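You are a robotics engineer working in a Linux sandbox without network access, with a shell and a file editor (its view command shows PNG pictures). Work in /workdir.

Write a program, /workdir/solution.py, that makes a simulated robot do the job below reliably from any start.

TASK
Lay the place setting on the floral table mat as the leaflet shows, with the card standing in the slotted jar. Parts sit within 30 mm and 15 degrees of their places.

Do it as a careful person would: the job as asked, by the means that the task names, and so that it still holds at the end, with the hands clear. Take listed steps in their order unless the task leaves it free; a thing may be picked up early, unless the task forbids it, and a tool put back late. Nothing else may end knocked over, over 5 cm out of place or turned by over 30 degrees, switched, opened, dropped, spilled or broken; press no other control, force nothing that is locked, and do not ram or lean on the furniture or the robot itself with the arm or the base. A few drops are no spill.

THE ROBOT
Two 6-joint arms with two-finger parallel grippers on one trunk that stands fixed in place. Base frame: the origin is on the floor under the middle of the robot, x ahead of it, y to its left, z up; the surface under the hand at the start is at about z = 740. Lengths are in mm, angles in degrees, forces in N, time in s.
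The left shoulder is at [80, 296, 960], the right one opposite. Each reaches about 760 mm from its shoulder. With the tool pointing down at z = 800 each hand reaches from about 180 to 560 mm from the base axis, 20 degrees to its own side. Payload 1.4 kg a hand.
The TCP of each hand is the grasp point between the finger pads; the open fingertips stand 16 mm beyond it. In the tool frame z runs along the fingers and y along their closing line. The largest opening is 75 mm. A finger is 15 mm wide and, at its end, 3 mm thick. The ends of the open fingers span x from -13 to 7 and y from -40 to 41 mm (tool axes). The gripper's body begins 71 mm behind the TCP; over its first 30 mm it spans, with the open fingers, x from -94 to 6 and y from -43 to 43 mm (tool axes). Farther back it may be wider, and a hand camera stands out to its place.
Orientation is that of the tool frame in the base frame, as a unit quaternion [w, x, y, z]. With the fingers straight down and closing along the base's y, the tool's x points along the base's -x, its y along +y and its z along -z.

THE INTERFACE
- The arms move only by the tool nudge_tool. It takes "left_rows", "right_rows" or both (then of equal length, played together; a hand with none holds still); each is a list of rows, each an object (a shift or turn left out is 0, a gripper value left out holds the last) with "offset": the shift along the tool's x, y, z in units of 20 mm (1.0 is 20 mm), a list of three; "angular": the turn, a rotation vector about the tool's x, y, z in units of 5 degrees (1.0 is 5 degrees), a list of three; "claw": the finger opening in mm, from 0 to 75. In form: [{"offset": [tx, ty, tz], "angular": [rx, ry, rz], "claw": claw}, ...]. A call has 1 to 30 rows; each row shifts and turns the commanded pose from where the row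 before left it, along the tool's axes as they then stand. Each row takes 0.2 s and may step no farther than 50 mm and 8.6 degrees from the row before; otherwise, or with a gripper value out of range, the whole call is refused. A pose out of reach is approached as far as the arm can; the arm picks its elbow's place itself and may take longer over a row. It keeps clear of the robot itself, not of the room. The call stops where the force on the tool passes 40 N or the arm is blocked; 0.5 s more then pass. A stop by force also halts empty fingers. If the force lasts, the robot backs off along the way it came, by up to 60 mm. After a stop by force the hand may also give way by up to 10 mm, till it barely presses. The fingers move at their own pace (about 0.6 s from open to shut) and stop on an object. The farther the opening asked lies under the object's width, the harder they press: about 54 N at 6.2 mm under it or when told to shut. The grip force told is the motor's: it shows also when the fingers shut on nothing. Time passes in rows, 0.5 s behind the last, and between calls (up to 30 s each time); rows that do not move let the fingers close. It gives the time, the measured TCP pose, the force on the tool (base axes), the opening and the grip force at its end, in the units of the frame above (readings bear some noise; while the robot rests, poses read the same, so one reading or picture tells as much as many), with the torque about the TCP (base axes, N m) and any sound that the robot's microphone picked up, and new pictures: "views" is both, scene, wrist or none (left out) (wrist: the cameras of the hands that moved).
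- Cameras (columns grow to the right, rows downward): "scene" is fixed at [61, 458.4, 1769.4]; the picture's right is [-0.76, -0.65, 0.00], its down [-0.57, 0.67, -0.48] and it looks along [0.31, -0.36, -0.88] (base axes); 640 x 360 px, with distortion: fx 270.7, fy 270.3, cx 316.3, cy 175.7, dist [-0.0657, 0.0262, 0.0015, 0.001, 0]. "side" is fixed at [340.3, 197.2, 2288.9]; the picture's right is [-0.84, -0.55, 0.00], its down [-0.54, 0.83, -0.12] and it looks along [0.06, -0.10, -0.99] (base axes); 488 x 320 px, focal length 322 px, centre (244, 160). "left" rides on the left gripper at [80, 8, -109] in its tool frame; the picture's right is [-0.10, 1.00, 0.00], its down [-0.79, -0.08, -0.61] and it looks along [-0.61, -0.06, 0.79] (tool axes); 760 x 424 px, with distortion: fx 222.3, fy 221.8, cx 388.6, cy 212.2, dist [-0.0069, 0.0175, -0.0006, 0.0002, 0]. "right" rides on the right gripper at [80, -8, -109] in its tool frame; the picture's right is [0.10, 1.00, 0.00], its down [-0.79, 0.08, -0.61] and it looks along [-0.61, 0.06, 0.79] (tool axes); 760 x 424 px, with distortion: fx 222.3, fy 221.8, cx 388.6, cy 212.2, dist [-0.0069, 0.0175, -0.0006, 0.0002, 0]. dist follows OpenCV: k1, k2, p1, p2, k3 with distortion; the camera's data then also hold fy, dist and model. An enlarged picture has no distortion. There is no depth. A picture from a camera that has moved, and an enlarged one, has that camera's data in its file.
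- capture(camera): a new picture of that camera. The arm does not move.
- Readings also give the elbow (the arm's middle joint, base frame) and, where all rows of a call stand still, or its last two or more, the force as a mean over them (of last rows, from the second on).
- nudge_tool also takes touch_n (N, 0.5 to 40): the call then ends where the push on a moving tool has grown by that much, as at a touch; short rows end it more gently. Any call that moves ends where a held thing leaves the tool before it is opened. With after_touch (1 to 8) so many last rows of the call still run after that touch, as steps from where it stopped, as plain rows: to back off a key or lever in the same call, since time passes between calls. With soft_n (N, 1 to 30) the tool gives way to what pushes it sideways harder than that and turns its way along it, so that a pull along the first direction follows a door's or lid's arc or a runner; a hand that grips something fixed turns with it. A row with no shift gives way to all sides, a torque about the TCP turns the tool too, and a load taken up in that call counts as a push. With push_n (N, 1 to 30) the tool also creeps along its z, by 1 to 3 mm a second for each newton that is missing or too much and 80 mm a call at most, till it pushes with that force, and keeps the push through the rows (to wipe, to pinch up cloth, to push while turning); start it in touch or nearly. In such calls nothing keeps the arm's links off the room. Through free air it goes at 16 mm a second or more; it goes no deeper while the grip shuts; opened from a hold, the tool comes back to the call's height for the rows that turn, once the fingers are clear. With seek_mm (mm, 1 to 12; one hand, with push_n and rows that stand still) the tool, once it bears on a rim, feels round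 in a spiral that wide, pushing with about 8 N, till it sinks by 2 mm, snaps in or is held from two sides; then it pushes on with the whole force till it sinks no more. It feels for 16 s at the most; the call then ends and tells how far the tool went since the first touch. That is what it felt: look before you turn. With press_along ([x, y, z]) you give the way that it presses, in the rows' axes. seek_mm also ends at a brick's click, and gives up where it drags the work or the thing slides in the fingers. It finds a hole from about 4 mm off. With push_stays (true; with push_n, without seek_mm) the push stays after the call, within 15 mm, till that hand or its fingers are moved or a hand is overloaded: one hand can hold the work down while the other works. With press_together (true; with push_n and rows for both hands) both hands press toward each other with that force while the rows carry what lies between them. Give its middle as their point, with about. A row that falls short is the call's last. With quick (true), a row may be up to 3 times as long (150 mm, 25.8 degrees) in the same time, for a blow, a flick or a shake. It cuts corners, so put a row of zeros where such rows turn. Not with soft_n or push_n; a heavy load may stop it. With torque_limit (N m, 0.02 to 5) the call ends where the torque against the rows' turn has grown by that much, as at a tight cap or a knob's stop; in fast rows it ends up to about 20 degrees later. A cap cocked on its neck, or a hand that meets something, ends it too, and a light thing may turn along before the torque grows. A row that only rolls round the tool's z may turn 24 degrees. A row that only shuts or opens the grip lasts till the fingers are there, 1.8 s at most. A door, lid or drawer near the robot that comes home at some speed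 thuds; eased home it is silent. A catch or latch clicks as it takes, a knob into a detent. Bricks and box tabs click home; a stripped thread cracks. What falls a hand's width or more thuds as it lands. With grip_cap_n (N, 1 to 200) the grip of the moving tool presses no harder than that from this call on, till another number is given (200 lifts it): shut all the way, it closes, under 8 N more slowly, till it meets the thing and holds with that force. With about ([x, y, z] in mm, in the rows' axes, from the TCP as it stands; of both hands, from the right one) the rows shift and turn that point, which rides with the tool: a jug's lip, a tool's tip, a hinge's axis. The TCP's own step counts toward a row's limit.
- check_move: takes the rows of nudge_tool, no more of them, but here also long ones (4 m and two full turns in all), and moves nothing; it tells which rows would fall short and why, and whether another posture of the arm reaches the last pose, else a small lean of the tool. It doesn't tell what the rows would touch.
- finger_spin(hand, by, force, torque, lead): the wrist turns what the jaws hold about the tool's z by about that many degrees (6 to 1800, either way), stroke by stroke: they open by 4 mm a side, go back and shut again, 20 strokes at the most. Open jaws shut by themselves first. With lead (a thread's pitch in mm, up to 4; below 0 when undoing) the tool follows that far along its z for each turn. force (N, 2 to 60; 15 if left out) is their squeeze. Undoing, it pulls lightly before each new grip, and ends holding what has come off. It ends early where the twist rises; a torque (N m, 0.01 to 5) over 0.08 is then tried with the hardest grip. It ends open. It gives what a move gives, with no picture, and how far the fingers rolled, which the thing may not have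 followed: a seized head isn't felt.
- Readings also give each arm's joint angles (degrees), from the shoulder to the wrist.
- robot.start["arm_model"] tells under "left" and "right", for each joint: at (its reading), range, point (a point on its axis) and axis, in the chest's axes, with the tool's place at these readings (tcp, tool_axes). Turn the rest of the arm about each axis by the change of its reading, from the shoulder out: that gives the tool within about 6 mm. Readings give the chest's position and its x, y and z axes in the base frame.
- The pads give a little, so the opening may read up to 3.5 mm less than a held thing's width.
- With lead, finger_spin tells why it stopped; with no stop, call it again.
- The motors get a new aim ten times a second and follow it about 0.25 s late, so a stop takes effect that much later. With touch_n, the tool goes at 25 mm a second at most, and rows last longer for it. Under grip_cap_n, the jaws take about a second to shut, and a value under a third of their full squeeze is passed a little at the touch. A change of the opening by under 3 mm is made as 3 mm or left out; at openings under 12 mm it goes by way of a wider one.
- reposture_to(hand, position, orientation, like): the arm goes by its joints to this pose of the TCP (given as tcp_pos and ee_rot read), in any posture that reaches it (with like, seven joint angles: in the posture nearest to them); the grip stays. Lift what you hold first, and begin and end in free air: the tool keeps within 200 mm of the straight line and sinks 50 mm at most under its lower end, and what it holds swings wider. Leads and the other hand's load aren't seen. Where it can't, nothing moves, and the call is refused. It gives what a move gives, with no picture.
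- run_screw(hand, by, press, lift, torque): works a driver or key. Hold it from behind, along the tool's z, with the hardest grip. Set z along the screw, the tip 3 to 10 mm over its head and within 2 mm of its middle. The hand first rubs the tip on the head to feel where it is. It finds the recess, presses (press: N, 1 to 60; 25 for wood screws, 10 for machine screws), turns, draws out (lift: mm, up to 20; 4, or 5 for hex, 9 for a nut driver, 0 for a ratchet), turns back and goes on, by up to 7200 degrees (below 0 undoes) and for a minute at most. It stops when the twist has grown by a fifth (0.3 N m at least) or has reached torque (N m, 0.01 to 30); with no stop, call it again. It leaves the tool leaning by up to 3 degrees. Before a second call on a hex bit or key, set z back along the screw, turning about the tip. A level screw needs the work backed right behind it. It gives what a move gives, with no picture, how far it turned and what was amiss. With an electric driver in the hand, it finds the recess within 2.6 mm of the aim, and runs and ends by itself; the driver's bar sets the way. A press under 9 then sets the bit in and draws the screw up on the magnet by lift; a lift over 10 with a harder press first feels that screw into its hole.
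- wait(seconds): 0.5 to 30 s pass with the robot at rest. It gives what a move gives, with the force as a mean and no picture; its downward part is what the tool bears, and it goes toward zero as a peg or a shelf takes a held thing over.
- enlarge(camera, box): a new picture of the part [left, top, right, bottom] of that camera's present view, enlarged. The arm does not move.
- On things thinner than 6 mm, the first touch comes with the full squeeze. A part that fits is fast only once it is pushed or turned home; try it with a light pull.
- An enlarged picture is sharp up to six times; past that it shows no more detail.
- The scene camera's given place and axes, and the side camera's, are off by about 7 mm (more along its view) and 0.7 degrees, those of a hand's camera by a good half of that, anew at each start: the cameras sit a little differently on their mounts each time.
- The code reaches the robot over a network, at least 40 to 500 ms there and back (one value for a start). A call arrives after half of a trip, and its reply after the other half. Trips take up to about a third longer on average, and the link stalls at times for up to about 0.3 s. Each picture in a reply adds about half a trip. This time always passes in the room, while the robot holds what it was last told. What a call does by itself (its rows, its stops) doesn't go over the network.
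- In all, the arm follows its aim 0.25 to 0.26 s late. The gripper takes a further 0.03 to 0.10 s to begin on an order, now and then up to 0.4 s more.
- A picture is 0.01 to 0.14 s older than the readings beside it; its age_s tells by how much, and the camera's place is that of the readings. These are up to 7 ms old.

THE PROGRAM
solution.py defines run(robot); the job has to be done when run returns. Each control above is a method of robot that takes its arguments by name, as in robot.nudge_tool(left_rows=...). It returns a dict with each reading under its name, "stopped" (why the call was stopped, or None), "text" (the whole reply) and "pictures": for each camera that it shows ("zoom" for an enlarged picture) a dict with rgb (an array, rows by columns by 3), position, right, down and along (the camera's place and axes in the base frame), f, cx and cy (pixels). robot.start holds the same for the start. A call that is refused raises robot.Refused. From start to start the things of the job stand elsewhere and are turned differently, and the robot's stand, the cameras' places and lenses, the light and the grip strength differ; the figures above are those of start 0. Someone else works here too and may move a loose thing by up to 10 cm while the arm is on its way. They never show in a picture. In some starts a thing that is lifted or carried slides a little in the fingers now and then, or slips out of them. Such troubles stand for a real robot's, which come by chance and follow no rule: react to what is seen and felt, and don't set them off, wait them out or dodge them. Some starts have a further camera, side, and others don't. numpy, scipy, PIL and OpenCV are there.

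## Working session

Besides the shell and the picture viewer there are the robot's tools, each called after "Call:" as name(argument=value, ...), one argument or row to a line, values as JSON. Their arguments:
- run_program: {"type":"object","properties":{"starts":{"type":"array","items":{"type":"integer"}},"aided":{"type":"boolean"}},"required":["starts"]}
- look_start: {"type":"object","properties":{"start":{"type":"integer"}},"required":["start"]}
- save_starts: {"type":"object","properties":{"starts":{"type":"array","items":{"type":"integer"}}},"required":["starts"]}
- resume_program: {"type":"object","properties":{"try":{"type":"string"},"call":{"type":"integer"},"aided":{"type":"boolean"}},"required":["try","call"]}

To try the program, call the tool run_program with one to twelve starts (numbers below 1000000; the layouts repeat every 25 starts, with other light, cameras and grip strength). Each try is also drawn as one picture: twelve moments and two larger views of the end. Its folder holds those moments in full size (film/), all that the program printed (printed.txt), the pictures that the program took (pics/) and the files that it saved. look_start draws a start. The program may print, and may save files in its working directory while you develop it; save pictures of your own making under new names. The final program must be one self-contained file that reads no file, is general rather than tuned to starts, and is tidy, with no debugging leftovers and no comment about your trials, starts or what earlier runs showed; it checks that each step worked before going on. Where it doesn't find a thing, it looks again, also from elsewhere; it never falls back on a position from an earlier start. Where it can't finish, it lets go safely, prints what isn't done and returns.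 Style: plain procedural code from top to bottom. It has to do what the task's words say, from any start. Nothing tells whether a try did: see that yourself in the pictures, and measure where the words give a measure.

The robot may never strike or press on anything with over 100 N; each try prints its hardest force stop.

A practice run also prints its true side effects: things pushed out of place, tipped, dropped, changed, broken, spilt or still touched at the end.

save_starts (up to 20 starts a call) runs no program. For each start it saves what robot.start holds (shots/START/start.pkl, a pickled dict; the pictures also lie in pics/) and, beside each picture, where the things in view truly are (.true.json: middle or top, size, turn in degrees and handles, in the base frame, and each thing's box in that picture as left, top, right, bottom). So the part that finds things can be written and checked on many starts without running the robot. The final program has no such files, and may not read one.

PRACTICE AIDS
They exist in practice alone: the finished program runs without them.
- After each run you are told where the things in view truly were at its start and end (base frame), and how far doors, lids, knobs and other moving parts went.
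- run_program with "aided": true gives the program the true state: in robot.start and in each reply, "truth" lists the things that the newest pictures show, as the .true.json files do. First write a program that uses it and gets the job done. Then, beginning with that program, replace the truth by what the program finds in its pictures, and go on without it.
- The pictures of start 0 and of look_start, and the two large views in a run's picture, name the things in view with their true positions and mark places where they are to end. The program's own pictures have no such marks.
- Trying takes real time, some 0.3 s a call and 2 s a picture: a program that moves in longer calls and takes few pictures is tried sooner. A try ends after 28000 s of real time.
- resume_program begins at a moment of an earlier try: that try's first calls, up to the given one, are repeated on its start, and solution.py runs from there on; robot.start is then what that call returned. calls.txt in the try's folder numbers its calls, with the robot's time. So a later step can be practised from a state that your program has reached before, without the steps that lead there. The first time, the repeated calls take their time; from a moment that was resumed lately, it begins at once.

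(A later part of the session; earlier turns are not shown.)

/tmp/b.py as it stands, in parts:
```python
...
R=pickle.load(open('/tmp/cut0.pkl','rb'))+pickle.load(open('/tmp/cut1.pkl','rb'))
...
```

Call:
run_program(
  starts=[216,214,222,206,201,224,220,203],
)

```text
start 216: the program ran to its end; ended at 1320 s after 296 calls; force stops 0; side effects: none; picture: runs/048_start216/film.png
truly, at the start (base frame, mm): blue-rimmed plate middle [286.0, 332.0, 780.0], turned -89.0 degrees; small lattice plate middle [289.0, -397.0, 780.0], turned -99.0 degrees; blue floral bowl middle [527.0, -450.0, 774.0], turned 131.0 degrees; bamboo fork middle [482.0, 346.0, 764.0], turned -15.0 degrees; bamboo spoon middle [700.0, 288.0, 746.0], turned -171.0 degrees; green glass middle [465.0, -600.0, 790.0], turned -106.0 degrees; slotted jar middle [619.0, 511.0, 761.0], turned -129.0 degrees; green-edged card middle [614.0, 244.0, 774.0], turned -88.0 degrees; cutlery rest middle [516.0, 378.0, 749.0], turned -92.0 degrees; floral table mat middle [366.0, -50.0, 742.0], turned -90.0 degrees; card block middle [614.0, 244.0, 750.0], turned -88.0 degrees; place setting leaflet middle [698.0, -50.0, 873.0], turned -81.0 degrees
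truly, at the end (base frame, mm): blue-rimmed plate middle [342.0, -50.0, 755.0], turned -89.0 degrees; small lattice plate middle [338.0, -50.0, 759.0], turned -98.0 degrees; blue floral bowl middle [347.0, -55.0, 786.0], turned -166.0 degrees; bamboo fork middle [396.0, 398.0, 746.0], turned 0.0 degrees; bamboo spoon middle [782.0, 309.0, 746.0], turned -145.0 degrees; green glass middle [465.0, -600.0, 790.0], turned -106.0 degrees; slotted jar middle [619.0, 511.0, 761.0], turned -129.0 degrees; green-edged card middle [614.0, 244.0, 774.0], turned -88.0 degrees; plate riser middle [289.0, -397.0, 755.0], turned -99.0 degrees; plate riser middle [286.0, 332.0, 755.0], turned -89.0 degrees; cutlery rest middle [516.0, 378.0, 749.0], turned -92.0 degrees; floral table mat middle [366.0, -50.0, 742.0], turned -90.0 degrees
the arms find no way to move the spoon
the arms find no way to move the spoon
the arms find no way to move the spoon
Not done: spoon, fork, glass, jar, card

start 214: the program ran to its end; ended at 1177 s after 325 calls; force stops 0; side effects: none; picture: runs/048_start214/film.png
truly, at the start (base frame, mm): blue-rimmed plate middle [318.0, 407.0, 780.0], turned -74.0 degrees; small lattice plate middle [289.0, -357.0, 780.0], turned -103.0 degrees; blue floral bowl middle [505.0, -322.0, 774.0], turned -90.0 degrees; bamboo fork middle [676.0, 529.0, 746.0], turned 6.0 degrees; bamboo spoon middle [532.0, 549.0, 764.0], turned -179.0 degrees; green glass middle [624.0, -468.0, 790.0], turned 5.0 degrees; slotted jar middle [536.0, 336.0, 761.0], turned -82.0 degrees; green-edged card middle [621.0, 344.0, 774.0], turned -113.0 degrees; floral table mat middle [366.0, 50.0, 742.0], turned -90.0 degrees; cutlery rest middle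 [558.0, 513.0, 749.0], turned -92.0 degrees; card block middle [621.0, 344.0, 750.0], turned -113.0 degrees
truly, at the end (base frame, mm): blue-rimmed plate middle [344.0, 52.0, 755.0], turned -75.0 degrees; small lattice plate middle [344.0, 53.0, 759.0], turned -81.0 degrees; blue floral bowl middle [343.0, 51.0, 786.0], turned -23.0 degrees; bamboo fork middle [322.0, 230.0, 751.0], turned -91.0 degrees; bamboo spoon middle [321.0, -132.0, 751.0], turned -90.0 degrees; green glass middle [485.0, -125.0, 795.0], turned 65.0 degrees; slotted jar middle [488.0, 218.0, 766.0], turned -89.0 degrees; green-edged card middle [488.0, 215.0, 802.0], turned -88.0 degrees; plate riser middle [289.0, -357.0, 755.0], turned -103.0 degrees; plate riser middle [318.0, 407.0, 755.0], turned -74.0 degrees; cutlery rest middle [558.0, 513.0, 749.0], turned -92.0 degrees; card block middle [612.0, 346.0, 750.0], turned -112.0 degrees; floral table mat middle [366.0, 50.0, 742.0], turned -90.0 degrees
The place setting is laid.

start 222: the program ran to its end; ended at 1261 s after 375 calls; force stops 0; side effects: none; picture: runs/048_start222/film.png
truly, at the start (base frame, mm): blue-rimmed plate middle [301.0, 375.0, 780.0], turned -97.0 degrees; small lattice plate middle [291.0, -425.0, 780.0], turned -98.0 degrees; blue floral bowl middle [576.0, -366.0, 774.0], turned -178.0 degrees; bamboo fork middle [782.0, 326.0, 746.0], turned -61.0 degrees; bamboo spoon middle [569.0, 373.0, 764.0], turned 176.0 degrees; green glass middle [636.0, -517.0, 790.0], turned 128.0 degrees; slotted jar middle [578.0, 230.0, 761.0], turned -74.0 degrees; green-edged card middle [675.0, 308.0, 774.0], turned -122.0 degrees; plate riser middle [291.0, -425.0, 755.0], turned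 -98.0 degrees; plate riser middle [301.0, 375.0, 755.0], turned -97.0 degrees; cutlery rest middle [542.0, 371.0, 749.0], turned -94.0 degrees; floral table mat middle [416.0, -50.0, 742.0], turned -90.0 degrees; card block middle [675.0, 308.0, 750.0], turned -122.0 degrees
truly, at the end (base frame, mm): blue-rimmed plate middle [396.0, -52.0, 755.0], turned -117.0 degrees; small lattice plate middle [394.0, -56.0, 759.0], turned -100.0 degrees; blue floral bowl middle [399.0, -52.0, 786.0], turned -123.0 degrees; bamboo fork middle [370.0, 130.0, 751.0], turned -90.0 degrees; bamboo spoon middle [363.0, -229.0, 751.0], turned -90.0 degrees; green glass middle [535.0, -221.0, 795.0], turned -172.0 degrees; slotted jar middle [539.0, 115.0, 766.0], turned -91.0 degrees; green-edged card middle [538.0, 116.0, 802.0], turned -92.0 degrees; plate riser middle [301.0, 375.0, 755.0], turned -97.0 degrees; plate riser middle [291.0, -425.0, 755.0], turned -98.0 degrees; cutlery rest middle [542.0, 371.0, 749.0], turned -94.0 degrees
The place setting is laid.

start 206: the program ran to its end; ended at 1371 s after 374 calls; force stops 0; side effects: none; picture: runs/048_start206/film.png
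truly, at the start (base frame, mm): blue-rimmed plate middle [298.0, 384.0, 780.0], turned -118.0 degrees; small lattice plate middle [298.0, -300.0, 780.0], turned -85.0 degrees; blue floral bowl middle [497.0, -302.0, 774.0], turned 177.0 degrees; bamboo fork middle [589.0, 510.0, 764.0], turned -164.0 degrees; bamboo spoon middle [660.0, 565.0, 754.0], turned -173.0 degrees; green glass middle [349.0, -480.0, 790.0], turned 44.0 degrees; slotted jar middle [535.0, 337.0, 761.0], turned -109.0 degrees; green-edged card middle [658.0, 340.0, 774.0], turned -85.0 degrees; plate riser middle [298.0, -300.0, 755.0], turned -85.0 degrees
truly, at the end (base frame, mm): blue-rimmed plate middle [341.0, 63.0, 755.0], turned -108.0 degrees; small lattice plate middle [339.0, 61.0, 759.0], turned -65.0 degrees; blue floral bowl middle [340.0, 52.0, 786.0], turned -115.0 degrees; bamboo fork middle [321.0, 228.0, 751.0], turned -90.0 degrees; bamboo spoon middle [319.0, -131.0, 751.0], turned -90.0 degrees; green glass middle [484.0, -121.0, 795.0], turned 104.0 degrees; slotted jar middle [487.0, 220.0, 766.0], turned -86.0 degrees; green-edged card middle [487.0, 222.0, 802.0], turned -86.0 degrees; plate riser middle [298.0, 384.0, 755.0], turned -118.0 degrees; plate riser middle [298.0, -300.0, 755.0], turned -85.0 degrees; floral table mat middle [366.0, 50.0, 742.0], turned -90.0 degrees
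The place setting is laid.

start 201: the program ran to its end; ended at 1253 s after 357 calls; force stops 0; side effects: none; picture: runs/048_start201/film.png
truly, at the start (base frame, mm): blue-rimmed plate middle [329.0, 330.0, 780.0], turned -61.0 degrees; small lattice plate middle [289.0, -454.0, 780.0], turned -111.0 degrees; blue floral bowl middle [541.0, -349.0, 774.0], turned -22.0 degrees; bamboo fork middle [784.0, 195.0, 746.0], turned -57.0 degrees; bamboo spoon middle [568.0, 407.0, 764.0], turned -8.0 degrees; green glass middle [708.0, -473.0, 790.0], turned -43.0 degrees; slotted jar middle [581.0, 233.0, 761.0], turned -110.0 degrees; green-edged card middle [687.0, 182.0, 774.0], turned -111.0 degrees; floral table mat middle [416.0, -50.0, 742.0], turned -90.0 degrees; cutlery rest middle [600.0, 418.0, 749.0], turned -88.0 degrees; card block middle [687.0, 182.0, 750.0], turned -111.0 degrees
truly, at the end (base frame, mm): blue-rimmed plate middle [394.0, -46.0, 755.0], turned -81.0 degrees; small lattice plate middle [391.0, -45.0, 759.0], turned -110.0 degrees; blue floral bowl middle [406.0, -49.0, 786.0], turned 17.0 degrees; bamboo fork middle [367.0, 129.0, 751.0], turned -90.0 degrees; bamboo spoon middle [366.0, -231.0, 751.0], turned -87.0 degrees; green glass middle [536.0, -218.0, 795.0], turned 7.0 degrees; slotted jar middle [538.0, 116.0, 766.0], turned -84.0 degrees; green-edged card middle [538.0, 121.0, 802.0], turned -84.0 degrees; plate riser middle [289.0, -454.0, 755.0], turned -111.0 degrees; plate riser middle [329.0, 330.0, 755.0], turned -61.0 degrees; cutlery rest middle [600.0, 418.0, 749.0], turned -88.0 degrees
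The place setting is laid.

start 224: the program ran to its end; ended at 986 s after 295 calls; force stops 0; side effects: none; picture: runs/048_start224/film.png
truly, at the start (base frame, mm): blue-rimmed plate middle [301.0, 342.0, 780.0], turned -92.0 degrees; small lattice plate middle [325.0, -451.0, 780.0], turned -78.0 degrees; blue floral bowl middle [553.0, -415.0, 774.0], turned 101.0 degrees; bamboo fork middle [512.0, 119.0, 751.0], turned -93.0 degrees; bamboo spoon middle [715.0, 383.0, 749.0], turned -85.0 degrees; green glass middle [621.0, -581.0, 790.0], turned 61.0 degrees; slotted jar middle [486.0, 225.0, 761.0], turned -86.0 degrees; green-edged card middle [695.0, 220.0, 774.0], turned -69.0 degrees; plate riser middle [325.0, -451.0, 755.0], turned -78.0 degrees; plate riser middle [301.0, 342.0, 755.0], turned -92.0 degrees; floral table mat middle [416.0, -50.0, 742.0], turned -90.0 degrees; cutlery rest middle [595.0, 409.0, 749.0], turned -105.0 degrees
truly, at the end (base frame, mm): blue-rimmed plate middle [394.0, -48.0, 755.0], turned -122.0 degrees; small lattice plate middle [394.0, -52.0, 759.0], turned -20.0 degrees; blue floral bowl middle [397.0, -53.0, 786.0], turned 154.0 degrees; bamboo fork middle [364.0, 131.0, 751.0], turned -90.0 degrees; bamboo spoon middle [368.0, -230.0, 751.0], turned -91.0 degrees; green glass middle [537.0, -218.0, 795.0], turned 131.0 degrees; slotted jar middle [537.0, 119.0, 766.0], turned -91.0 degrees; green-edged card middle [537.0, 119.0, 802.0], turned -91.0 degrees; plate riser middle [301.0, 342.0, 755.0], turned -92.0 degrees; plate riser middle [325.0, -451.0, 755.0], turned -78.0 degrees; cutlery rest middle [595.0, 409.0, 749.0], turned -105.0 degrees
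The place setting is laid.

start 220: the program ran to its end; ended at 1287 s after 366 calls; force stops 0; side effects: none; picture: runs/048_start220/film.png
truly, at the start (base frame, mm): blue-rimmed plate middle [277.0, 475.0, 780.0], turned -64.0 degrees; small lattice plate middle [244.0, -301.0, 780.0], turned -83.0 degrees; blue floral bowl middle [626.0, -252.0, 774.0], turned -177.0 degrees; bamboo fork middle [452.0, 215.0, 751.0], turned 117.0 degrees; bamboo spoon middle [586.0, 592.0, 751.0], turned -5.0 degrees; green glass middle [512.0, -455.0, 790.0], turned -31.0 degrees; slotted jar middle [517.0, 359.0, 761.0], turned -64.0 degrees; green-edged card middle [641.0, 363.0, 774.0], turned -107.0 degrees; plate riser middle [244.0, -301.0, 755.0], turned -83.0 degrees; floral table mat middle [366.0, 50.0, 742.0], turned -90.0 degrees; cutlery rest middle [539.0, 537.0, 749.0], turned -77.0 degrees; card block middle [641.0, 363.0, 750.0], turned -107.0 degrees
truly, at the end (base frame, mm): blue-rimmed plate middle [343.0, 47.0, 755.0], turned -54.0 degrees; small lattice plate middle [342.0, 48.0, 759.0], turned -52.0 degrees; blue floral bowl middle [348.0, 48.0, 786.0], turned -118.0 degrees; bamboo fork middle [318.0, 230.0, 751.0], turned -90.0 degrees; bamboo spoon middle [314.0, -129.0, 751.0], turned -90.0 degrees; green glass middle [486.0, -117.0, 795.0], turned 8.0 degrees; slotted jar middle [486.0, 219.0, 766.0], turned -89.0 degrees; green-edged card middle [486.0, 222.0, 802.0], turned -89.0 degrees; plate riser middle [244.0, -301.0, 755.0], turned -83.0 degrees; plate riser middle [277.0, 475.0, 755.0], turned -64.0 degrees; cutlery rest middle [539.0, 537.0, 749.0], turned -77.0 degrees; floral table mat middle [366.0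, 50.0, 742.0], turned -90.0 degrees; card block middle [623.0, 368.0, 750.0], turned -115.0 degrees
The place setting is laid.

start 203: the program ran to its end; ended at 1174 s after 345 calls; force stops 0; side effects: none; picture: runs/048_start203/film.png
truly, at the start (base frame, mm): blue-rimmed plate middle [305.0, 315.0, 780.0], turned -84.0 degrees; small lattice plate middle [278.0, -356.0, 780.0], turned -87.0 degrees; blue floral bowl middle [653.0, -407.0, 774.0], turned -132.0 degrees; bamboo fork middle [504.0, 448.0, 764.0], turned 175.0 degrees; bamboo spoon middle [637.0, 475.0, 746.0], turned 147.0 degrees; green glass middle [411.0, -550.0, 790.0], turned -90.0 degrees; slotted jar middle [538.0, 280.0, 761.0], turned -103.0 degrees; green-edged card middle [645.0, 265.0, 774.0], turned -55.0 degrees; floral table mat middle [416.0, -50.0, 742.0], turned -90.0 degrees; plate riser middle [278.0, -356.0, 755.0], turned -87.0 degrees; cutlery rest middle [530.0, 443.0, 749.0], turned -95.0 degrees
truly, at the end (base frame, mm): blue-rimmed plate middle [392.0, -50.0, 755.0], turned -104.0 degrees; small lattice plate middle [387.0, -47.0, 759.0], turned -77.0 degrees; blue floral bowl middle [399.0, -55.0, 786.0], turned -57.0 degrees; bamboo fork middle [367.0, 128.0, 751.0], turned -90.0 degrees; bamboo spoon middle [370.0, -235.0, 751.0], turned -86.0 degrees; green glass middle [535.0, -224.0, 795.0], turned -40.0 degrees; slotted jar middle [538.0, 117.0, 766.0], turned -87.0 degrees; green-edged card middle [539.0, 119.0, 802.0], turned -87.0 degrees; plate riser middle [278.0, -356.0, 755.0], turned -87.0 degrees; plate riser middle [305.0, 315.0, 755.0], turned -84.0 degrees; cutlery rest middle [530.0, 443.0, 749.0], turned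 -95.0 degrees
The place setting is laid.
```

```bash
cd /workdir; ls runs/048_start216/film; python - <<'EOF'
import json,glob,re
calls=open('runs/048_start216/calls.txt').read().split('\n')
print(len(calls))
import os
fs=sorted(glob.glob('runs/048_start216/pics/*.json'))
for f in fs:
    j=json.load(open(f))
    p=j['position']
    if p[0]>500 and p[1]>100 and p[2]<1300: print(os.path.basename(f), [round(x) for x in p], round(j['f']))
EOF
awk '{printf "%s:%s:%s ", $1,$2,substr($4,1,3)}' runs/048_start216/calls.txt | fold -w 220
```

```text
00_0s.png
01_30s.png
02_76s.png
03_108s.png
04_159s.png
05_205s.png
06_346s.png
07_431s.png
08_607s.png
09_792s.png
10_1154s.png
11_1320s.png
297
087_left.json [598, 343, 1016] 222
090_zoom.json [620, 189, 1005] 364
092_zoom.json [594, 360, 987] 301
095_zoom.json [557, 326, 1030] 342
184_zoom.json [622, 191, 1003] 365
186_zoom.json [594, 360, 986] 301
195_zoom.json [613, 270, 866] 279
204_zoom.json [620, 193, 1001] 369
206_zoom.json [595, 360, 985] 297
211_zoom.json [500, 168, 978] 437
214_zoom.json [587, 338, 1009] 332
220_zoom.json [539, 376, 971] 338
225_zoom.json [506, 359, 920] 321
235_zoom.json [588, 338, 1007] 335
237_zoom.json [508, 447, 1009] 330
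244_zoom.json [636, 197, 997] 290
246_zoom.json [596, 360, 983] 332
251_zoom.json [506, 131, 976] 725
261_zoom.json [636, 197, 998] 281
264_zoom.json [659, 366, 1028] 441
266_zoom.json [659, 365, 1028] 499
270_zoom.json [654, 189, 1009] 340
272_zoom.json [514, 232, 932] 477
274_zoom.json [532, 147, 959] 542
285_zoom.json [655, 189, 1007] 343
288_zoom.json [659, 366, 1029] 499
292_zoom.json [707, 241, 990] 284
294_zoom.json [657, 358, 954] 443
296_zoom.json [513, 232, 931] 463
310_zoom.json [706, 242, 992] 284
312_zoom.json [659, 359, 957] 439
315_zoom.json [514, 231, 934] 472
328_zoom.json [704, 243, 991] 285
330_zoom.json [659, 359, 956] 443
332_zoom.json [530, 236, 979] 435
1:2.9:nud 2:5.4:nud 3:13.1:nud 4:13.3:cap 5:20.9:nud 6:21.1:cap 7:29.9:nud 8:31.3:nud 9:31.5:cap 10:36.2:nud 11:36.4:cap 12:43.7:nud 13:43.9:cap 14:51.4:nud 15:51.6:cap 16:60.0:nud 17:61.3:nud 18:61.4:cap 19:66.5:nud 20:
66.7:cap 21:76.2:nud 22:77.0:nud 23:81.3:nud 24:81.5:cap 25:89.0:nud 26:89.1:cap 27:98.3:nud 28:99.3:nud 29:99.5:cap 30:107.8:nud 31:109.7:nud 32:109.8:cap 33:117.0:nud 34:117.1:cap 35:122.0:nud 36:122.2:cap 37:127.7:nud
 38:127.8:cap 39:137.5:nud 40:140.5:nud 41:140.7:cap 42:158.6:nud 43:158.7:cap 44:163.1:nud 45:163.2:cap 46:171.2:nud 47:172.0:nud 48:172.2:cap 49:175.1:nud 50:175.2:cap 51:182.2:nud 52:183.5:nud 53:183.6:cap 54:189.6:nu
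d 55:194.7:nud 56:194.9:cap 57:197.9:nud 58:198.1:cap 59:205.1:nud 60:206.3:nud 61:206.5:cap 62:209.5:nud 63:209.6:cap 64:215.4:nud 65:215.5:cap 66:248.2:nud 67:248.3:enl 68:255.0:nud 69:255.2:enl 70:277.1:nud 71:277.2:e
nl 72:281.4:nud 73:281.6:enl 74:290.9:nud 75:291.0:enl 76:294.5:nud 77:294.6:enl 78:300.9:nud 79:306.8:nud 80:307.8:nud 81:308.9:nud 82:309.9:nud 83:310.9:nud 84:311.1:enl 85:314.0:nud 86:315.0:nud 87:321.6:nud 88:323.7:
nud 89:325.7:nud 90:327.0:nud 91:328.0:nud 92:329.8:nud 93:337.2:nud 94:337.3:enl 95:341.5:nud 96:341.6:enl 97:342.2:enl 98:346.3:nud 99:346.4:enl 100:350.4:nud 101:350.5:enl 102:356.1:nud 103:362.6:nud 104:363.7:nud 105
:364.7:nud 106:365.7:nud 107:366.8:nud 108:366.9:enl 109:369.9:nud 110:371.1:nud 111:377.8:nud 112:378.8:nud 113:380.8:nud 114:382.1:nud 115:383.4:nud 116:385.2:nud 117:389.4:nud 118:389.5:enl 119:392.7:nud 120:392.8:enl
 121:393.9:enl 122:398.7:nud 123:401.8:nud 124:401.9:enl 125:408.8:nud 126:408.9:enl 127:424.5:nud 128:425.3:nud 129:426.4:nud 130:427.4:nud 131:428.4:nud 132:429.4:nud 133:429.6:enl 134:430.7:nud 135:433.7:nud 136:434.7
:nud 137:441.4:nud 138:442.6:nud 139:443.7:nud 140:445.7:nud 141:446.9:nud 142:448.0:nud 143:450.0:nud 144:452.8:nud 145:453.0:enl 146:456.1:nud 147:456.2:enl 148:457.0:enl 149:461.0:nud 150:466.5:nud 151:466.6:enl 152:4
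73.1:nud 153:473.2:enl 154:506.5:nud 155:506.7:enl 156:510.1:nud 157:510.3:enl 158:546.8:nud 159:547.8:nud 160:548.0:enl 161:550.1:nud 162:553.4:nud 163:555.0:nud 164:556.1:nud 165:558.8:nud 166:559.8:nud 167:560.6:nud 1
68:564.8:nud 169:564.9:enl 170:572.3:nud 171:572.5:enl 172:606.6:nud 173:606.7:enl 174:610.0:nud 175:610.1:enl 176:644.2:nud 177:644.3:enl 178:649.7:nud 179:649.8:enl 180:654.2:nud 181:654.3:enl 182:659.4:nud 183:659.5:e
nl 184:687.8:nud 185:688.8:nud 186:689.9:nud 187:690.0:enl 188:691.7:nud 189:694.8:nud 190:695.8:nud 191:696.9:nud 192:700.9:nud 193:703.0:nud 194:704.0:nud 195:706.1:nud 196:711.4:nud 197:711.5:enl 198:715.6:nud 199:715
.9:enl 200:722.5:nud 201:722.7:enl 202:727.3:nud 203:727.5:enl 204:750.5:nud 205:750.7:enl 206:758.2:nud 207:758.3:enl 208:791.6:nud 209:791.8:enl 210:798.1:nud 211:798.2:enl 212:833.1:nud 213:836.4:nud 214:838.1:nud 215
:839.1:nud 216:841.8:nud 217:842.8:nud 218:843.6:nud 219:850.7:nud 220:850.8:enl 221:858.9:nud 222:859.7:nud 223:859.9:enl 224:879.4:nud 225:879.7:enl 226:888.0:nud 227:888.8:nud 228:889.0:enl 229:922.8:nud 230:923.0:enl
 231:928.0:nud 232:928.1:enl 233:963.6:nud 234:964.7:nud 235:968.6:nud 236:970.1:nud 237:971.1:nud 238:974.6:nud 239:975.6:nud 240:976.5:nud 241:983.6:nud 242:983.7:enl 243:991.6:nud 244:992.5:nud 245:992.6:enl 246:1013.
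7:nud 247:1015.1:nud 248:1015.2:enl 249:1018.6:nud 250:1018.7:enl 251:1051.2:nud 252:1051.3:enl 253:1055.0:nud 254:1055.2:enl 255:1088.9:nud 256:1089.0:cap 257:1096.0:nud 258:1097.3:nud 259:1097.4:cap 260:1104.5:nud 261:
1105.6:nud 262:1105.7:cap 263:1115.3:nud 264:1118.1:nud 265:1118.2:enl 266:1120.9:nud 267:1121.0:enl 268:1154.5:nud 269:1154.6:enl 270:1157.6:nud 271:1157.7:enl 272:1191.0:nud 273:1191.2:cap 274:1198.1:nud 275:1198.9:nud
 276:1199.0:cap 277:1205.6:nud 278:1205.7:cap 279:1216.3:nud 280:1217.2:nud 281:1217.3:enl 282:1220.2:nud 283:1220.3:enl 284:1253.4:nud 285:1253.5:enl 286:1256.7:nud 287:1256.8:enl 288:1293.3:nud 289:1293.5:cap 290:1300.
5:nud 291:1302.1:nud 292:1302.2:cap 293:1309.3:nud 294:1310.7:nud 295:1310.8:cap 296:1319.5:nud 
```

```bash
cd /workdir; cat > tools/raw_take.py <<'EOF'
import numpy as np
from scipy.spatial.transform import Rotation
def run(robot):
    last = {}
    def show(tag, r):
        t = [t for t in r.get("truth", []) or [] if "spoon" in t["name"]]
        if "clock" in r: last.update(r)
        print(f"{tag:9s}", last["left_tcp_pos"], "z", axes()[:, 2].round(2), "F", last["left_force"], "op", last["left_opening"], [(a["centre"], a["yaw"], a["tilt"]) for a in t])
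    def axes():
        w, x, y, z = last["left_ee_rot"]; return Rotation.from_quat([x, y, z, w]).as_matrix()
    def move(tag, d, n, claw=None, **k):
        rows = [{"offset": (R.T @ np.array(d, float) / n / 20).tolist()} for _ in range(n)]
        if claw is not None: rows[0]["claw"] = claw
        show(tag, robot.nudge_tool(left_rows=rows, **k))
    def claw(v, **k): show(f"claw {v}", robot.nudge_tool(left_rows=[{"claw": v}], **k))
    show("start", robot.start); R = axes(); print("y", R[:, 1].round(2), last["left_joint angles"]); show("cap", robot.capture(camera="scene"))
    try: show("cap", robot.capture(camera="side"))
    except Exception: robot.capture(camera="left")
    out = np.array([1.0, 0, 0]); down = np.array([0, 0, -1.0])
    VARIANT
    move("lift", (0, 0, 20), 8)
EOF
sed 's/    VARIANT/    move("in", R[:, 2] * 45, 12); move("press", 8 * down, 5, 20); claw(0, grip_cap_n=200)/' tools/raw_take.py > solution.py
```

```text
(no output)
```

Call:
resume_program(
  try="048_start216",
  call=161,
  aided=true,
)

```text
start 216: the program ran to its end; ended at 558 s after 6 calls; force stops 0; side effects: lay spoon is still touched; picture: runs/049_start216/film.png
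truly, at the start (base frame, mm): blue-rimmed plate middle [286.0, 332.0, 780.0], turned -89.0 degrees; small lattice plate middle [289.0, -397.0, 780.0], turned -99.0 degrees; blue floral bowl middle [527.0, -450.0, 774.0], turned 131.0 degrees; bamboo fork middle [482.0, 346.0, 764.0], turned -15.0 degrees; bamboo spoon middle [700.0, 288.0, 746.0], turned -171.0 degrees; green glass middle [465.0, -600.0, 790.0], turned -106.0 degrees; slotted jar middle [619.0, 511.0, 761.0], turned -129.0 degrees; green-edged card middle [614.0, 244.0, 774.0], turned -88.0 degrees; cutlery rest middle [516.0, 378.0, 749.0], turned -92.0 degrees; floral table mat middle [366.0, -50.0, 742.0], turned -90.0 degrees; card block middle [614.0, 244.0, 750.0], turned -88.0 degrees; place setting leaflet middle [698.0, -50.0, 873.0], turned -81.0 degrees
truly, at the end (base frame, mm): blue-rimmed plate middle [342.0, -50.0, 755.0], turned -89.0 degrees; small lattice plate middle [338.0, -50.0, 759.0], turned -98.0 degrees; blue floral bowl middle [347.0, -55.0, 786.0], turned -166.0 degrees; bamboo fork middle [482.0, 346.0, 764.0], turned -15.0 degrees; bamboo spoon middle [700.0, 287.0, 746.0], turned -172.0 degrees; green glass middle [465.0, -600.0, 790.0], turned -106.0 degrees; slotted jar middle [619.0, 511.0, 761.0], turned -129.0 degrees; green-edged card middle [614.0, 244.0, 774.0], turned -88.0 degrees; card block middle [614.0, 244.0, 750.0], turned -88.0 degrees; cutlery rest middle [516.0, 378.0, 749.0], turned -92.0 degrees; plate riser middle [289.0, -397.0, 755.0], turned -99.0 degrees; plate riser middle [286.0, 332.0, 755.0], turned -89.0 degrees; place setting leaflet middle [698.0, -50.0, 873.0], turned -81.0 degrees; floral table mat middle [366.0, -50.0, 742.0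], turned -90.0 degrees
start     [663.1, 357.1, 774.7] z [ 0.49  0.08 -0.87] F [3.8, -0.1, -1.2] op 30.2 [([700.0, 288.0, 746.0], -171.0, 0)]
y [-0.86 -0.14 -0.5 ] [-9.6, 62.1, 0.0, 65.1, 22.9, 89.9, 89.7]
cap       [663.1, 357.1, 774.7] z [ 0.49  0.08 -0.87] F [3.8, -0.1, -1.2] op 30.2 [([700.0, 288.0, 746.0], -171.0, 0)]
cap       [663.1, 357.1, 774.7] z [ 0.49  0.08 -0.87] F [3.8, -0.1, -1.2] op 30.2 [([700.0, 288.0, 746.0], -171.0, 0)]
in        [687.1, 360.1, 747.0] z [ 0.5   0.08 -0.86] F [-4.1, 1.2, 4.0] op 30.2 [([700.0, 288.0, 746.0], -171.0, 0)]
press     [690.9, 360.9, 744.0] z [ 0.5   0.08 -0.86] F [-2.8, -0.3, 1.6] op 20.2 [([700.0, 288.0, 746.0], -171.0, 0)]
claw 0    [692.9, 360.9, 743.3] z [ 0.51  0.08 -0.86] F [-2.0, 0.4, 3.0] op 11.2 [([704.0, 288.0, 746.0], -172.0, 0)]
lift      [689.0, 360.6, 743.8] z [ 0.5   0.08 -0.86] F [1.6, 1.2, -0.4] op 11.2 [([700.0, 287.0, 746.0], -172.0, 1)]
```

```bash
cd /workdir; cp view/solution_good4.py solution.py
```

```text
(no output)
```

```bash
cd /workdir; sed 's/    VARIANT/    move("side", 5 * out, 2); move("in", np.array([0.58, 0.1, -0.81]) * 45, 12); move("press", 8 * down, 5, 20); claw(0, grip_cap_n=200)/' tools/raw_take.py > solution.py
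```

```text
(no output)
```

Call:
resume_program(
  try="048_start216",
  call=161,
  aided=true,
)

```text
start 216: the program ran to its end; ended at 559 s after 7 calls; force stops 0; side effects: lay spoon is still touched; picture: runs/050_start216/film.png
truly, at the start (base frame, mm): blue-rimmed plate middle [286.0, 332.0, 780.0], turned -89.0 degrees; small lattice plate middle [289.0, -397.0, 780.0], turned -99.0 degrees; blue floral bowl middle [527.0, -450.0, 774.0], turned 131.0 degrees; bamboo fork middle [482.0, 346.0, 764.0], turned -15.0 degrees; bamboo spoon middle [700.0, 288.0, 746.0], turned -171.0 degrees; green glass middle [465.0, -600.0, 790.0], turned -106.0 degrees; slotted jar middle [619.0, 511.0, 761.0], turned -129.0 degrees; green-edged card middle [614.0, 244.0, 774.0], turned -88.0 degrees; cutlery rest middle [516.0, 378.0, 749.0], turned -92.0 degrees; floral table mat middle [366.0, -50.0, 742.0], turned -90.0 degrees; card block middle [614.0, 244.0, 750.0], turned -88.0 degrees; place setting leaflet middle [698.0, -50.0, 873.0], turned -81.0 degrees
truly, at the end (base frame, mm): blue-rimmed plate middle [342.0, -50.0, 755.0], turned -89.0 degrees; small lattice plate middle [338.0, -50.0, 759.0], turned -98.0 degrees; blue floral bowl middle [347.0, -55.0, 786.0], turned -166.0 degrees; bamboo fork middle [482.0, 346.0, 764.0], turned -15.0 degrees; bamboo spoon middle [704.0, 288.0, 747.0], turned -172.0 degrees; green glass middle [465.0, -600.0, 790.0], turned -106.0 degrees; slotted jar middle [619.0, 511.0, 761.0], turned -129.0 degrees; green-edged card middle [614.0, 244.0, 774.0], turned -88.0 degrees; card block middle [614.0, 244.0, 750.0], turned -88.0 degrees; cutlery rest middle [516.0, 378.0, 749.0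], turned -92.0 degrees; plate riser middle [289.0, -397.0, 755.0], turned -99.0 degrees; plate riser middle [286.0, 332.0, 755.0], turned -89.0 degrees; place setting leaflet middle [698.0, -50.0, 873.0], turned -81.0 degrees; floral table mat middle [366.0, -50.0, 742.0], turned -90.0 degrees
start     [663.1, 357.1, 774.7] z [ 0.49  0.08 -0.87] F [3.8, -0.1, -1.2] op 30.2 [([700.0, 288.0, 746.0], -171.0, 0)]
y [-0.86 -0.14 -0.5 ] [-9.6, 62.1, 0.0, 65.1, 22.9, 89.9, 89.7]
cap       [663.1, 357.1, 774.7] z [ 0.49  0.08 -0.87] F [3.8, -0.1, -1.2] op 30.2 [([700.0, 288.0, 746.0], -171.0, 0)]
cap       [663.1, 357.1, 774.7] z [ 0.49  0.08 -0.87] F [3.8, -0.1, -1.2] op 30.2 [([700.0, 288.0, 746.0], -171.0, 0)]
side      [667.8, 357.0, 773.4] z [ 0.49  0.08 -0.87] F [-0.4, 0.2, -0.5] op 30.2 [([700.0, 288.0, 746.0], -171.0, 0)]
in        [694.9, 360.9, 747.0] z [ 0.49  0.08 -0.87] F [-8.3, -0.6, 3.1] op 30.2 [([700.0, 288.0, 746.0], -171.0, 0)]
press     [696.4, 360.6, 744.0] z [ 0.5   0.08 -0.86] F [-4.0, 0.7, 5.5] op 20.2 [([703.0, 288.0, 746.0], -173.0, 0)]
claw 0    [696.8, 361.0, 744.0] z [ 0.5   0.09 -0.86] F [-3.3, 0.5, 1.9] op 11.0 [([706.0, 289.0, 747.0], -172.0, 1)]
lift      [694.9, 362.1, 745.2] z [ 0.49  0.09 -0.87] F [2.4, 0.4, -0.9] op 11.0 [([704.0, 288.0, 747.0], -172.0, 1)]
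```

```bash
cd /workdir; cp view/solution_good4.py solution.py
```

```text
(no output)
```

```bash
cd /workdir; cat > /tmp/v.txt <<'EOF'
    Z = np.array([0.58, 0.1, -0.81]); home = np.array(last["left_tcp_pos"]); cmd = np.zeros(3)
    def spoon(): return [t for t in last["truth"] if "spoon" in t["name"]][0]["centre"][0]
    def to(tag, p, n, claw=None):
        move(tag, np.array(p) - cmd, n, claw); cmd[:] = p
    for off in (-5, 10, -9, 15, -13):
        base = (off + spoon() - 700) * out; print("OFF", off)
        to("back", base, 8); to("in", base + 45 * Z, 12); to("press", base + 45 * Z + 8 * down, 5, 20); claw(0, grip_cap_n=200)
        if last["left_opening"] > 5: to("drag", cmd + (698 - spoon()) * out - 6 * down, 5); claw(30)
        to("up", cmd - 45 * Z - 5 * down, 8); claw(30)
EOF
sed -e '/    VARIANT/{r /tmp/v.txt' -e 'd}' tools/raw_take.py > solution.py
```

```text
(no output)
```

Call:
resume_program(
  try="048_start216",
  call=161,
  aided=true,
)

```text
start 216: the program ran to its end; ended at 611 s after 35 calls; force stops 0; side effects: none; picture: runs/051_start216/film.png
truly, at the start (base frame, mm): blue-rimmed plate middle [286.0, 332.0, 780.0], turned -89.0 degrees; small lattice plate middle [289.0, -397.0, 780.0], turned -99.0 degrees; blue floral bowl middle [527.0, -450.0, 774.0], turned 131.0 degrees; bamboo fork middle [482.0, 346.0, 764.0], turned -15.0 degrees; bamboo spoon middle [700.0, 288.0, 746.0], turned -171.0 degrees; green glass middle [465.0, -600.0, 790.0], turned -106.0 degrees; slotted jar middle [619.0, 511.0, 761.0], turned -129.0 degrees; green-edged card middle [614.0, 244.0, 774.0], turned -88.0 degrees; cutlery rest middle [516.0, 378.0, 749.0], turned -92.0 degrees; floral table mat middle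 [366.0, -50.0, 742.0], turned -90.0 degrees; card block middle [614.0, 244.0, 750.0], turned -88.0 degrees; place setting leaflet middle [698.0, -50.0, 873.0], turned -81.0 degrees
truly, at the end (base frame, mm): blue-rimmed plate middle [342.0, -50.0, 755.0], turned -89.0 degrees; small lattice plate middle [338.0, -50.0, 759.0], turned -98.0 degrees; blue floral bowl middle [347.0, -55.0, 786.0], turned -166.0 degrees; bamboo fork middle [482.0, 346.0, 764.0], turned -15.0 degrees; bamboo spoon middle [708.0, 284.0, 746.0], turned -173.0 degrees; green glass middle [465.0, -600.0, 790.0], turned -106.0 degrees; green-edged card middle [614.0, 244.0, 774.0], turned -88.0 degrees; card block middle [614.0, 244.0, 750.0], turned -88.0 degrees; cutlery rest middle [516.0, 378.0, 749.0], turned -92.0 degrees; plate riser middle [289.0, -397.0, 755.0], turned -99.0 degrees; plate riser middle [286.0, 332.0, 755.0], turned -89.0 degrees; place setting leaflet middle [698.0, -50.0, 873.0], turned -81.0 degrees; floral table mat middle [366.0, -50.0, 742.0], turned -90.0 degrees
FF -9
back      [629.6, 353.5, 767.1] z [ 0.48  0.08 -0.87] F [4.9, 0.6, -0.7] op 30.1 [([676.0, 281.0, 746.0], -157.0, 0)]
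in        [658.8, 358.8, 747.1] z [ 0.5   0.09 -0.86] F [-2.8, 0.6, 1.8] op 30.1 [([681.0, 283.0, 746.0], -162.0, 0)]
press     [659.4, 358.5, 743.7] z [ 0.49  0.08 -0.87] F [-4.9, -0.2, 4.8] op 20.0 [([683.0, 283.0, 746.0], -164.0, 0)]
claw 0    [660.8, 357.3, 736.7] z [ 0.5   0.08 -0.86] F [-2.1, 0.0, 2.9] op 0.0 [([691.0, 283.0, 746.0], -176.0, 0)]
up        [631.3, 352.8, 767.2] z [ 0.49  0.08 -0.87] F [2.5, 0.6, -1.0] op 0.0 [([691.0, 283.0, 746.0], -176.0, 0)]
claw 30   [629.9, 353.2, 765.8] z [ 0.48  0.08 -0.87] F [0.6, 0.4, -0.8] op 30.1 [([691.0, 283.0, 746.0], -176.0, 0)]
OFF 15
back      [667.5, 356.2, 773.1] z [ 0.49  0.08 -0.87] F [-2.6, 0.2, 0.7] op 30.1 [([691.0, 283.0, 746.0], -176.0, 0)]
in        [698.1, 360.2, 747.8] z [ 0.49  0.08 -0.87] F [2.4, 0.8, 3.0] op 30.1 [([692.0, 283.0, 746.0], -177.0, 0)]
press     [699.3, 360.1, 743.8] z [ 0.5   0.08 -0.86] F [-5.0, -0.5, 5.8] op 20.0 [([695.0, 283.0, 746.0], -180.0, 0)]
claw 0    [700.9, 360.7, 744.1] z [ 0.51  0.08 -0.86] F [-1.9, -0.9, 1.6] op 11.2 [([708.0, 285.0, 751.0], -173.0, 3)]
drag      [697.5, 360.0, 743.5] z [ 0.53  0.09 -0.84] F [1.6, 0.3, 0.7] op 11.2 [([707.0, 285.0, 750.0], -173.0, 3)]
claw 30   [699.8, 360.7, 747.1] z [ 0.54  0.09 -0.84] F [6.5, -0.1, 0.1] op 29.9 [([708.0, 284.0, 746.0], -173.0, 0)]
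up        [662.7, 354.8, 771.3] z [ 0.5   0.08 -0.86] F [3.0, 0.4, -1.4] op 30.1 [([708.0, 284.0, 746.0], -173.0, 0)]
claw 30   [661.8, 355.4, 770.1] z [ 0.49  0.08 -0.87] F [1.4, -0.4, -0.3] op 30.1 [([708.0, 284.0, 746.0], -173.0, 0)]
OFF -13
back      [657.0, 354.6, 766.7] z [ 0.48  0.08 -0.87] F [0.7, -0.1, -0.5] op 30.1 [([708.0, 284.0, 746.0], -173.0, 0)]
in        [684.7, 358.0, 747.0] z [ 0.49  0.08 -0.87] F [-4.4, 0.9, 3.6] op 30.1 [([708.0, 284.0, 746.0], -173.0, 0)]
press     [687.6, 360.1, 743.8] z [ 0.5   0.08 -0.86] F [-1.0, -0.6, 1.4] op 20.2 [([708.0, 284.0, 746.0], -173.0, 0)]
claw 0    [688.0, 358.5, 737.0] z [ 0.5   0.08 -0.86] F [-1.6, 0.0, 3.0] op 0.0 [([708.0, 284.0, 746.0], -173.0, 0)]
up        [658.5, 353.8, 764.6] z [ 0.48  0.08 -0.87] F [4.6, 0.9, -2.2] op 0.0 [([708.0, 284.0, 746.0], -173.0, 0)]
claw 30   [657.9, 355.3, 763.9] z [ 0.48  0.08 -0.87] F [1.3, 0.3, -0.9] op 30.1 [([708.0, 284.0, 746.0], -173.0, 0)]
lift      [655.5, 353.8, 780.5] z [ 0.48  0.08 -0.88] F [-0.2, 0.4, -0.5] op 30.1 [([708.0, 284.0, 746.0], -173.0, 0)]
```

```bash
cd /workdir; cp view/solution_good4.py solution.py; cut -c1-150 runs/051_start216/printed.txt
```

```text
start     [663.1, 357.1, 774.7] z [ 0.49  0.08 -0.87] F [3.8, -0.1, -1.2] op 30.2 [([700.0, 288.0, 746.0], -171.0, 0)]
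y [-0.86 -0.14 -0.5 ] [-9.6, 62.1, 0.0, 65.1, 22.9, 89.9, 89.7]
cap       [663.1, 357.1, 774.7] z [ 0.49  0.08 -0.87] F [3.8, -0.1, -1.2] op 30.2 [([700.0, 288.0, 746.0], -171.0, 0)]
cap       [663.1, 357.1, 774.7] z [ 0.49  0.08 -0.87] F [3.8, -0.1, -1.2] op 30.2 [([700.0, 288.0, 746.0], -171.0, 0)]
OFF -5
back      [657.7, 356.4, 768.2] z [ 0.48  0.08 -0.87] F [1.4, 1.6, -0.1] op 30.2 [([700.0, 288.0, 746.0], -171.0, 0)]
in        [685.2, 361.1, 747.1] z [ 0.49  0.08 -0.87] F [-4.5, -0.5, 2.8] op 30.2 [([700.0, 288.0, 746.0], -171.0, 0)]
press     [687.1, 361.3, 744.2] z [ 0.5   0.08 -0.86] F [-4.6, 0.5, 5.0] op 20.2 [([700.0, 288.0, 746.0], -171.0, 0)]
claw 0    [693.8, 361.6, 749.2] z [ 0.53  0.08 -0.84] F [-0.4, 0.4, 1.0] op 0.0 [([708.0, 287.0, 746.0], -173.0, 0)]
up        [659.6, 356.2, 765.4] z [ 0.49  0.08 -0.87] F [1.9, 1.1, -0.9] op 0.0 [([708.0, 287.0, 746.0], -173.0, 0)]
claw 30   [659.0, 356.7, 765.0] z [ 0.49  0.08 -0.87] F [0.7, 0.9, -0.1] op 30.1 [([708.0, 287.0, 746.0], -173.0, 0)]
OFF 10
back      [680.6, 356.3, 773.8] z [ 0.49  0.08 -0.87] F [-1.9, 0.0, 0.2] op 30.1 [([708.0, 287.0, 746.0], -173.0, 0)]
in        [703.4, 359.0, 733.1] z [ 0.47  0.08 -0.88] F [2.0, 0.1, -0.3] op 30.1 [([710.0, 288.0, 746.0], -175.0, 0)]
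press     [725.9, 363.1, 755.0] z [ 0.56  0.09 -0.82] F [1.7, 0.5, 2.9] op 19.8 [([710.0, 288.0, 746.0], -175.0, 0)]
claw 0    [720.2, 362.3, 745.8] z [ 0.54  0.09 -0.84] F [1.2, 0.8, 1.5] op 0.0 [([709.0, 287.0, 746.0], -174.0, 0)]
up        [692.8, 357.6, 776.1] z [ 0.54  0.09 -0.84] F [-0.7, -0.3, 1.4] op 0.0 [([680.0, 282.0, 746.0], -160.0, 1)]
claw 30   [679.5, 355.3, 766.0] z [ 0.49  0.08 -0.87] F [-1.9, -0.3, 0.0] op 30.1 [([676.0, 281.0, 746.0], -157.0, 0)]
OFF -9
back      [629.6, 353.5, 767.1] z [ 0.48  0.08 -0.87] F [4.9, 0.6, -0.7] op 30.1 [([676.0, 281.0, 746.0], -157.0, 0)]
in        [658.8, 358.8, 747.1] z [ 0.5   0.09 -0.86] F [-2.8, 0.6, 1.8] op 30.1 [([681.0, 283.0, 746.0], -162.0, 0)]
press     [659.4, 358.5, 743.7] z [ 0.49  0.08 -0.87] F [-4.9, -0.2, 4.8] op 20.0 [([683.0, 283.0, 746.0], -164.0, 0)]
claw 0    [660.8, 357.3, 736.7] z [ 0.5   0.08 -0.86] F [-2.1, 0.0, 2.9] op 0.0 [([691.0, 283.0, 746.0], -176.0, 0)]
up        [631.3, 352.8, 767.2] z [ 0.49  0.08 -0.87] F [2.5, 0.6, -1.0] op 0.0 [([691.0, 283.0, 746.0], -176.0, 0)]
claw 30   [629.9, 353.2, 765.8] z [ 0.48  0.08 -0.87] F [0.6, 0.4, -0.8] op 30.1 [([691.0, 283.0, 746.0], -176.0, 0)]
OFF 15
back      [667.5, 356.2, 773.1] z [ 0.49  0.08 -0.87] F [-2.6, 0.2, 0.7] op 30.1 [([691.0, 283.0, 746.0], -176.0, 0)]
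in        [698.1, 360.2, 747.8] z [ 0.49  0.08 -0.87] F [2.4, 0.8, 3.0] op 30.1 [([692.0, 283.0, 746.0], -177.0, 0)]
press     [699.3, 360.1, 743.8] z [ 0.5   0.08 -0.86] F [-5.0, -0.5, 5.8] op 20.0 [([695.0, 283.0, 746.0], -180.0, 0)]
claw 0    [700.9, 360.7, 744.1] z [ 0.51  0.08 -0.86] F [-1.9, -0.9, 1.6] op 11.2 [([708.0, 285.0, 751.0], -173.0, 3)]
drag      [697.5, 360.0, 743.5] z [ 0.53  0.09 -0.84] F [1.6, 0.3, 0.7] op 11.2 [([707.0, 285.0, 750.0], -173.0, 3)]
claw 30   [699.8, 360.7, 747.1] z [ 0.54  0.09 -0.84] F [6.5, -0.1, 0.1] op 29.9 [([708.0, 284.0, 746.0], -173.0, 0)]
up        [662.7, 354.8, 771.3] z [ 0.5   0.08 -0.86] F [3.0, 0.4, -1.4] op 30.1 [([708.0, 284.0, 746.0], -173.0, 0)]
claw 30   [661.8, 355.4, 770.1] z [ 0.49  0.08 -0.87] F [1.4, -0.4, -0.3] op 30.1 [([708.0, 284.0, 746.0], -173.0, 0)]
OFF -13
back      [657.0, 354.6, 766.7] z [ 0.48  0.08 -0.87] F [0.7, -0.1, -0.5] op 30.1 [([708.0, 284.0, 746.0], -173.0, 0)]
in        [684.7, 358.0, 747.0] z [ 0.49  0.08 -0.87] F [-4.4, 0.9, 3.6] op 30.1 [([708.0, 284.0, 746.0], -173.0, 0)]
press     [687.6, 360.1, 743.8] z [ 0.5   0.08 -0.86] F [-1.0, -0.6, 1.4] op 20.2 [([708.0, 284.0, 746.0], -173.0, 0)]
claw 0    [688.0, 358.5, 737.0] z [ 0.5   0.08 -0.86] F [-1.6, 0.0, 3.0] op 0.0 [([708.0, 284.0, 746.0], -173.0, 0)]
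up        [658.5, 353.8, 764.6] z [ 0.48  0.08 -0.87] F [4.6, 0.9, -2.2] op 0.0 [([708.0, 284.0, 746.0], -173.0, 0)]
claw 30   [657.9, 355.3, 763.9] z [ 0.48  0.08 -0.87] F [1.3, 0.3, -0.9] op 30.1 [([708.0, 284.0, 746.0], -173.0, 0)]
lift      [655.5, 353.8, 780.5] z [ 0.48  0.08 -0.88] F [-0.2, 0.4, -0.5] op 30.1 [([708.0, 284.0, 746.0], -173.0, 0)]
```

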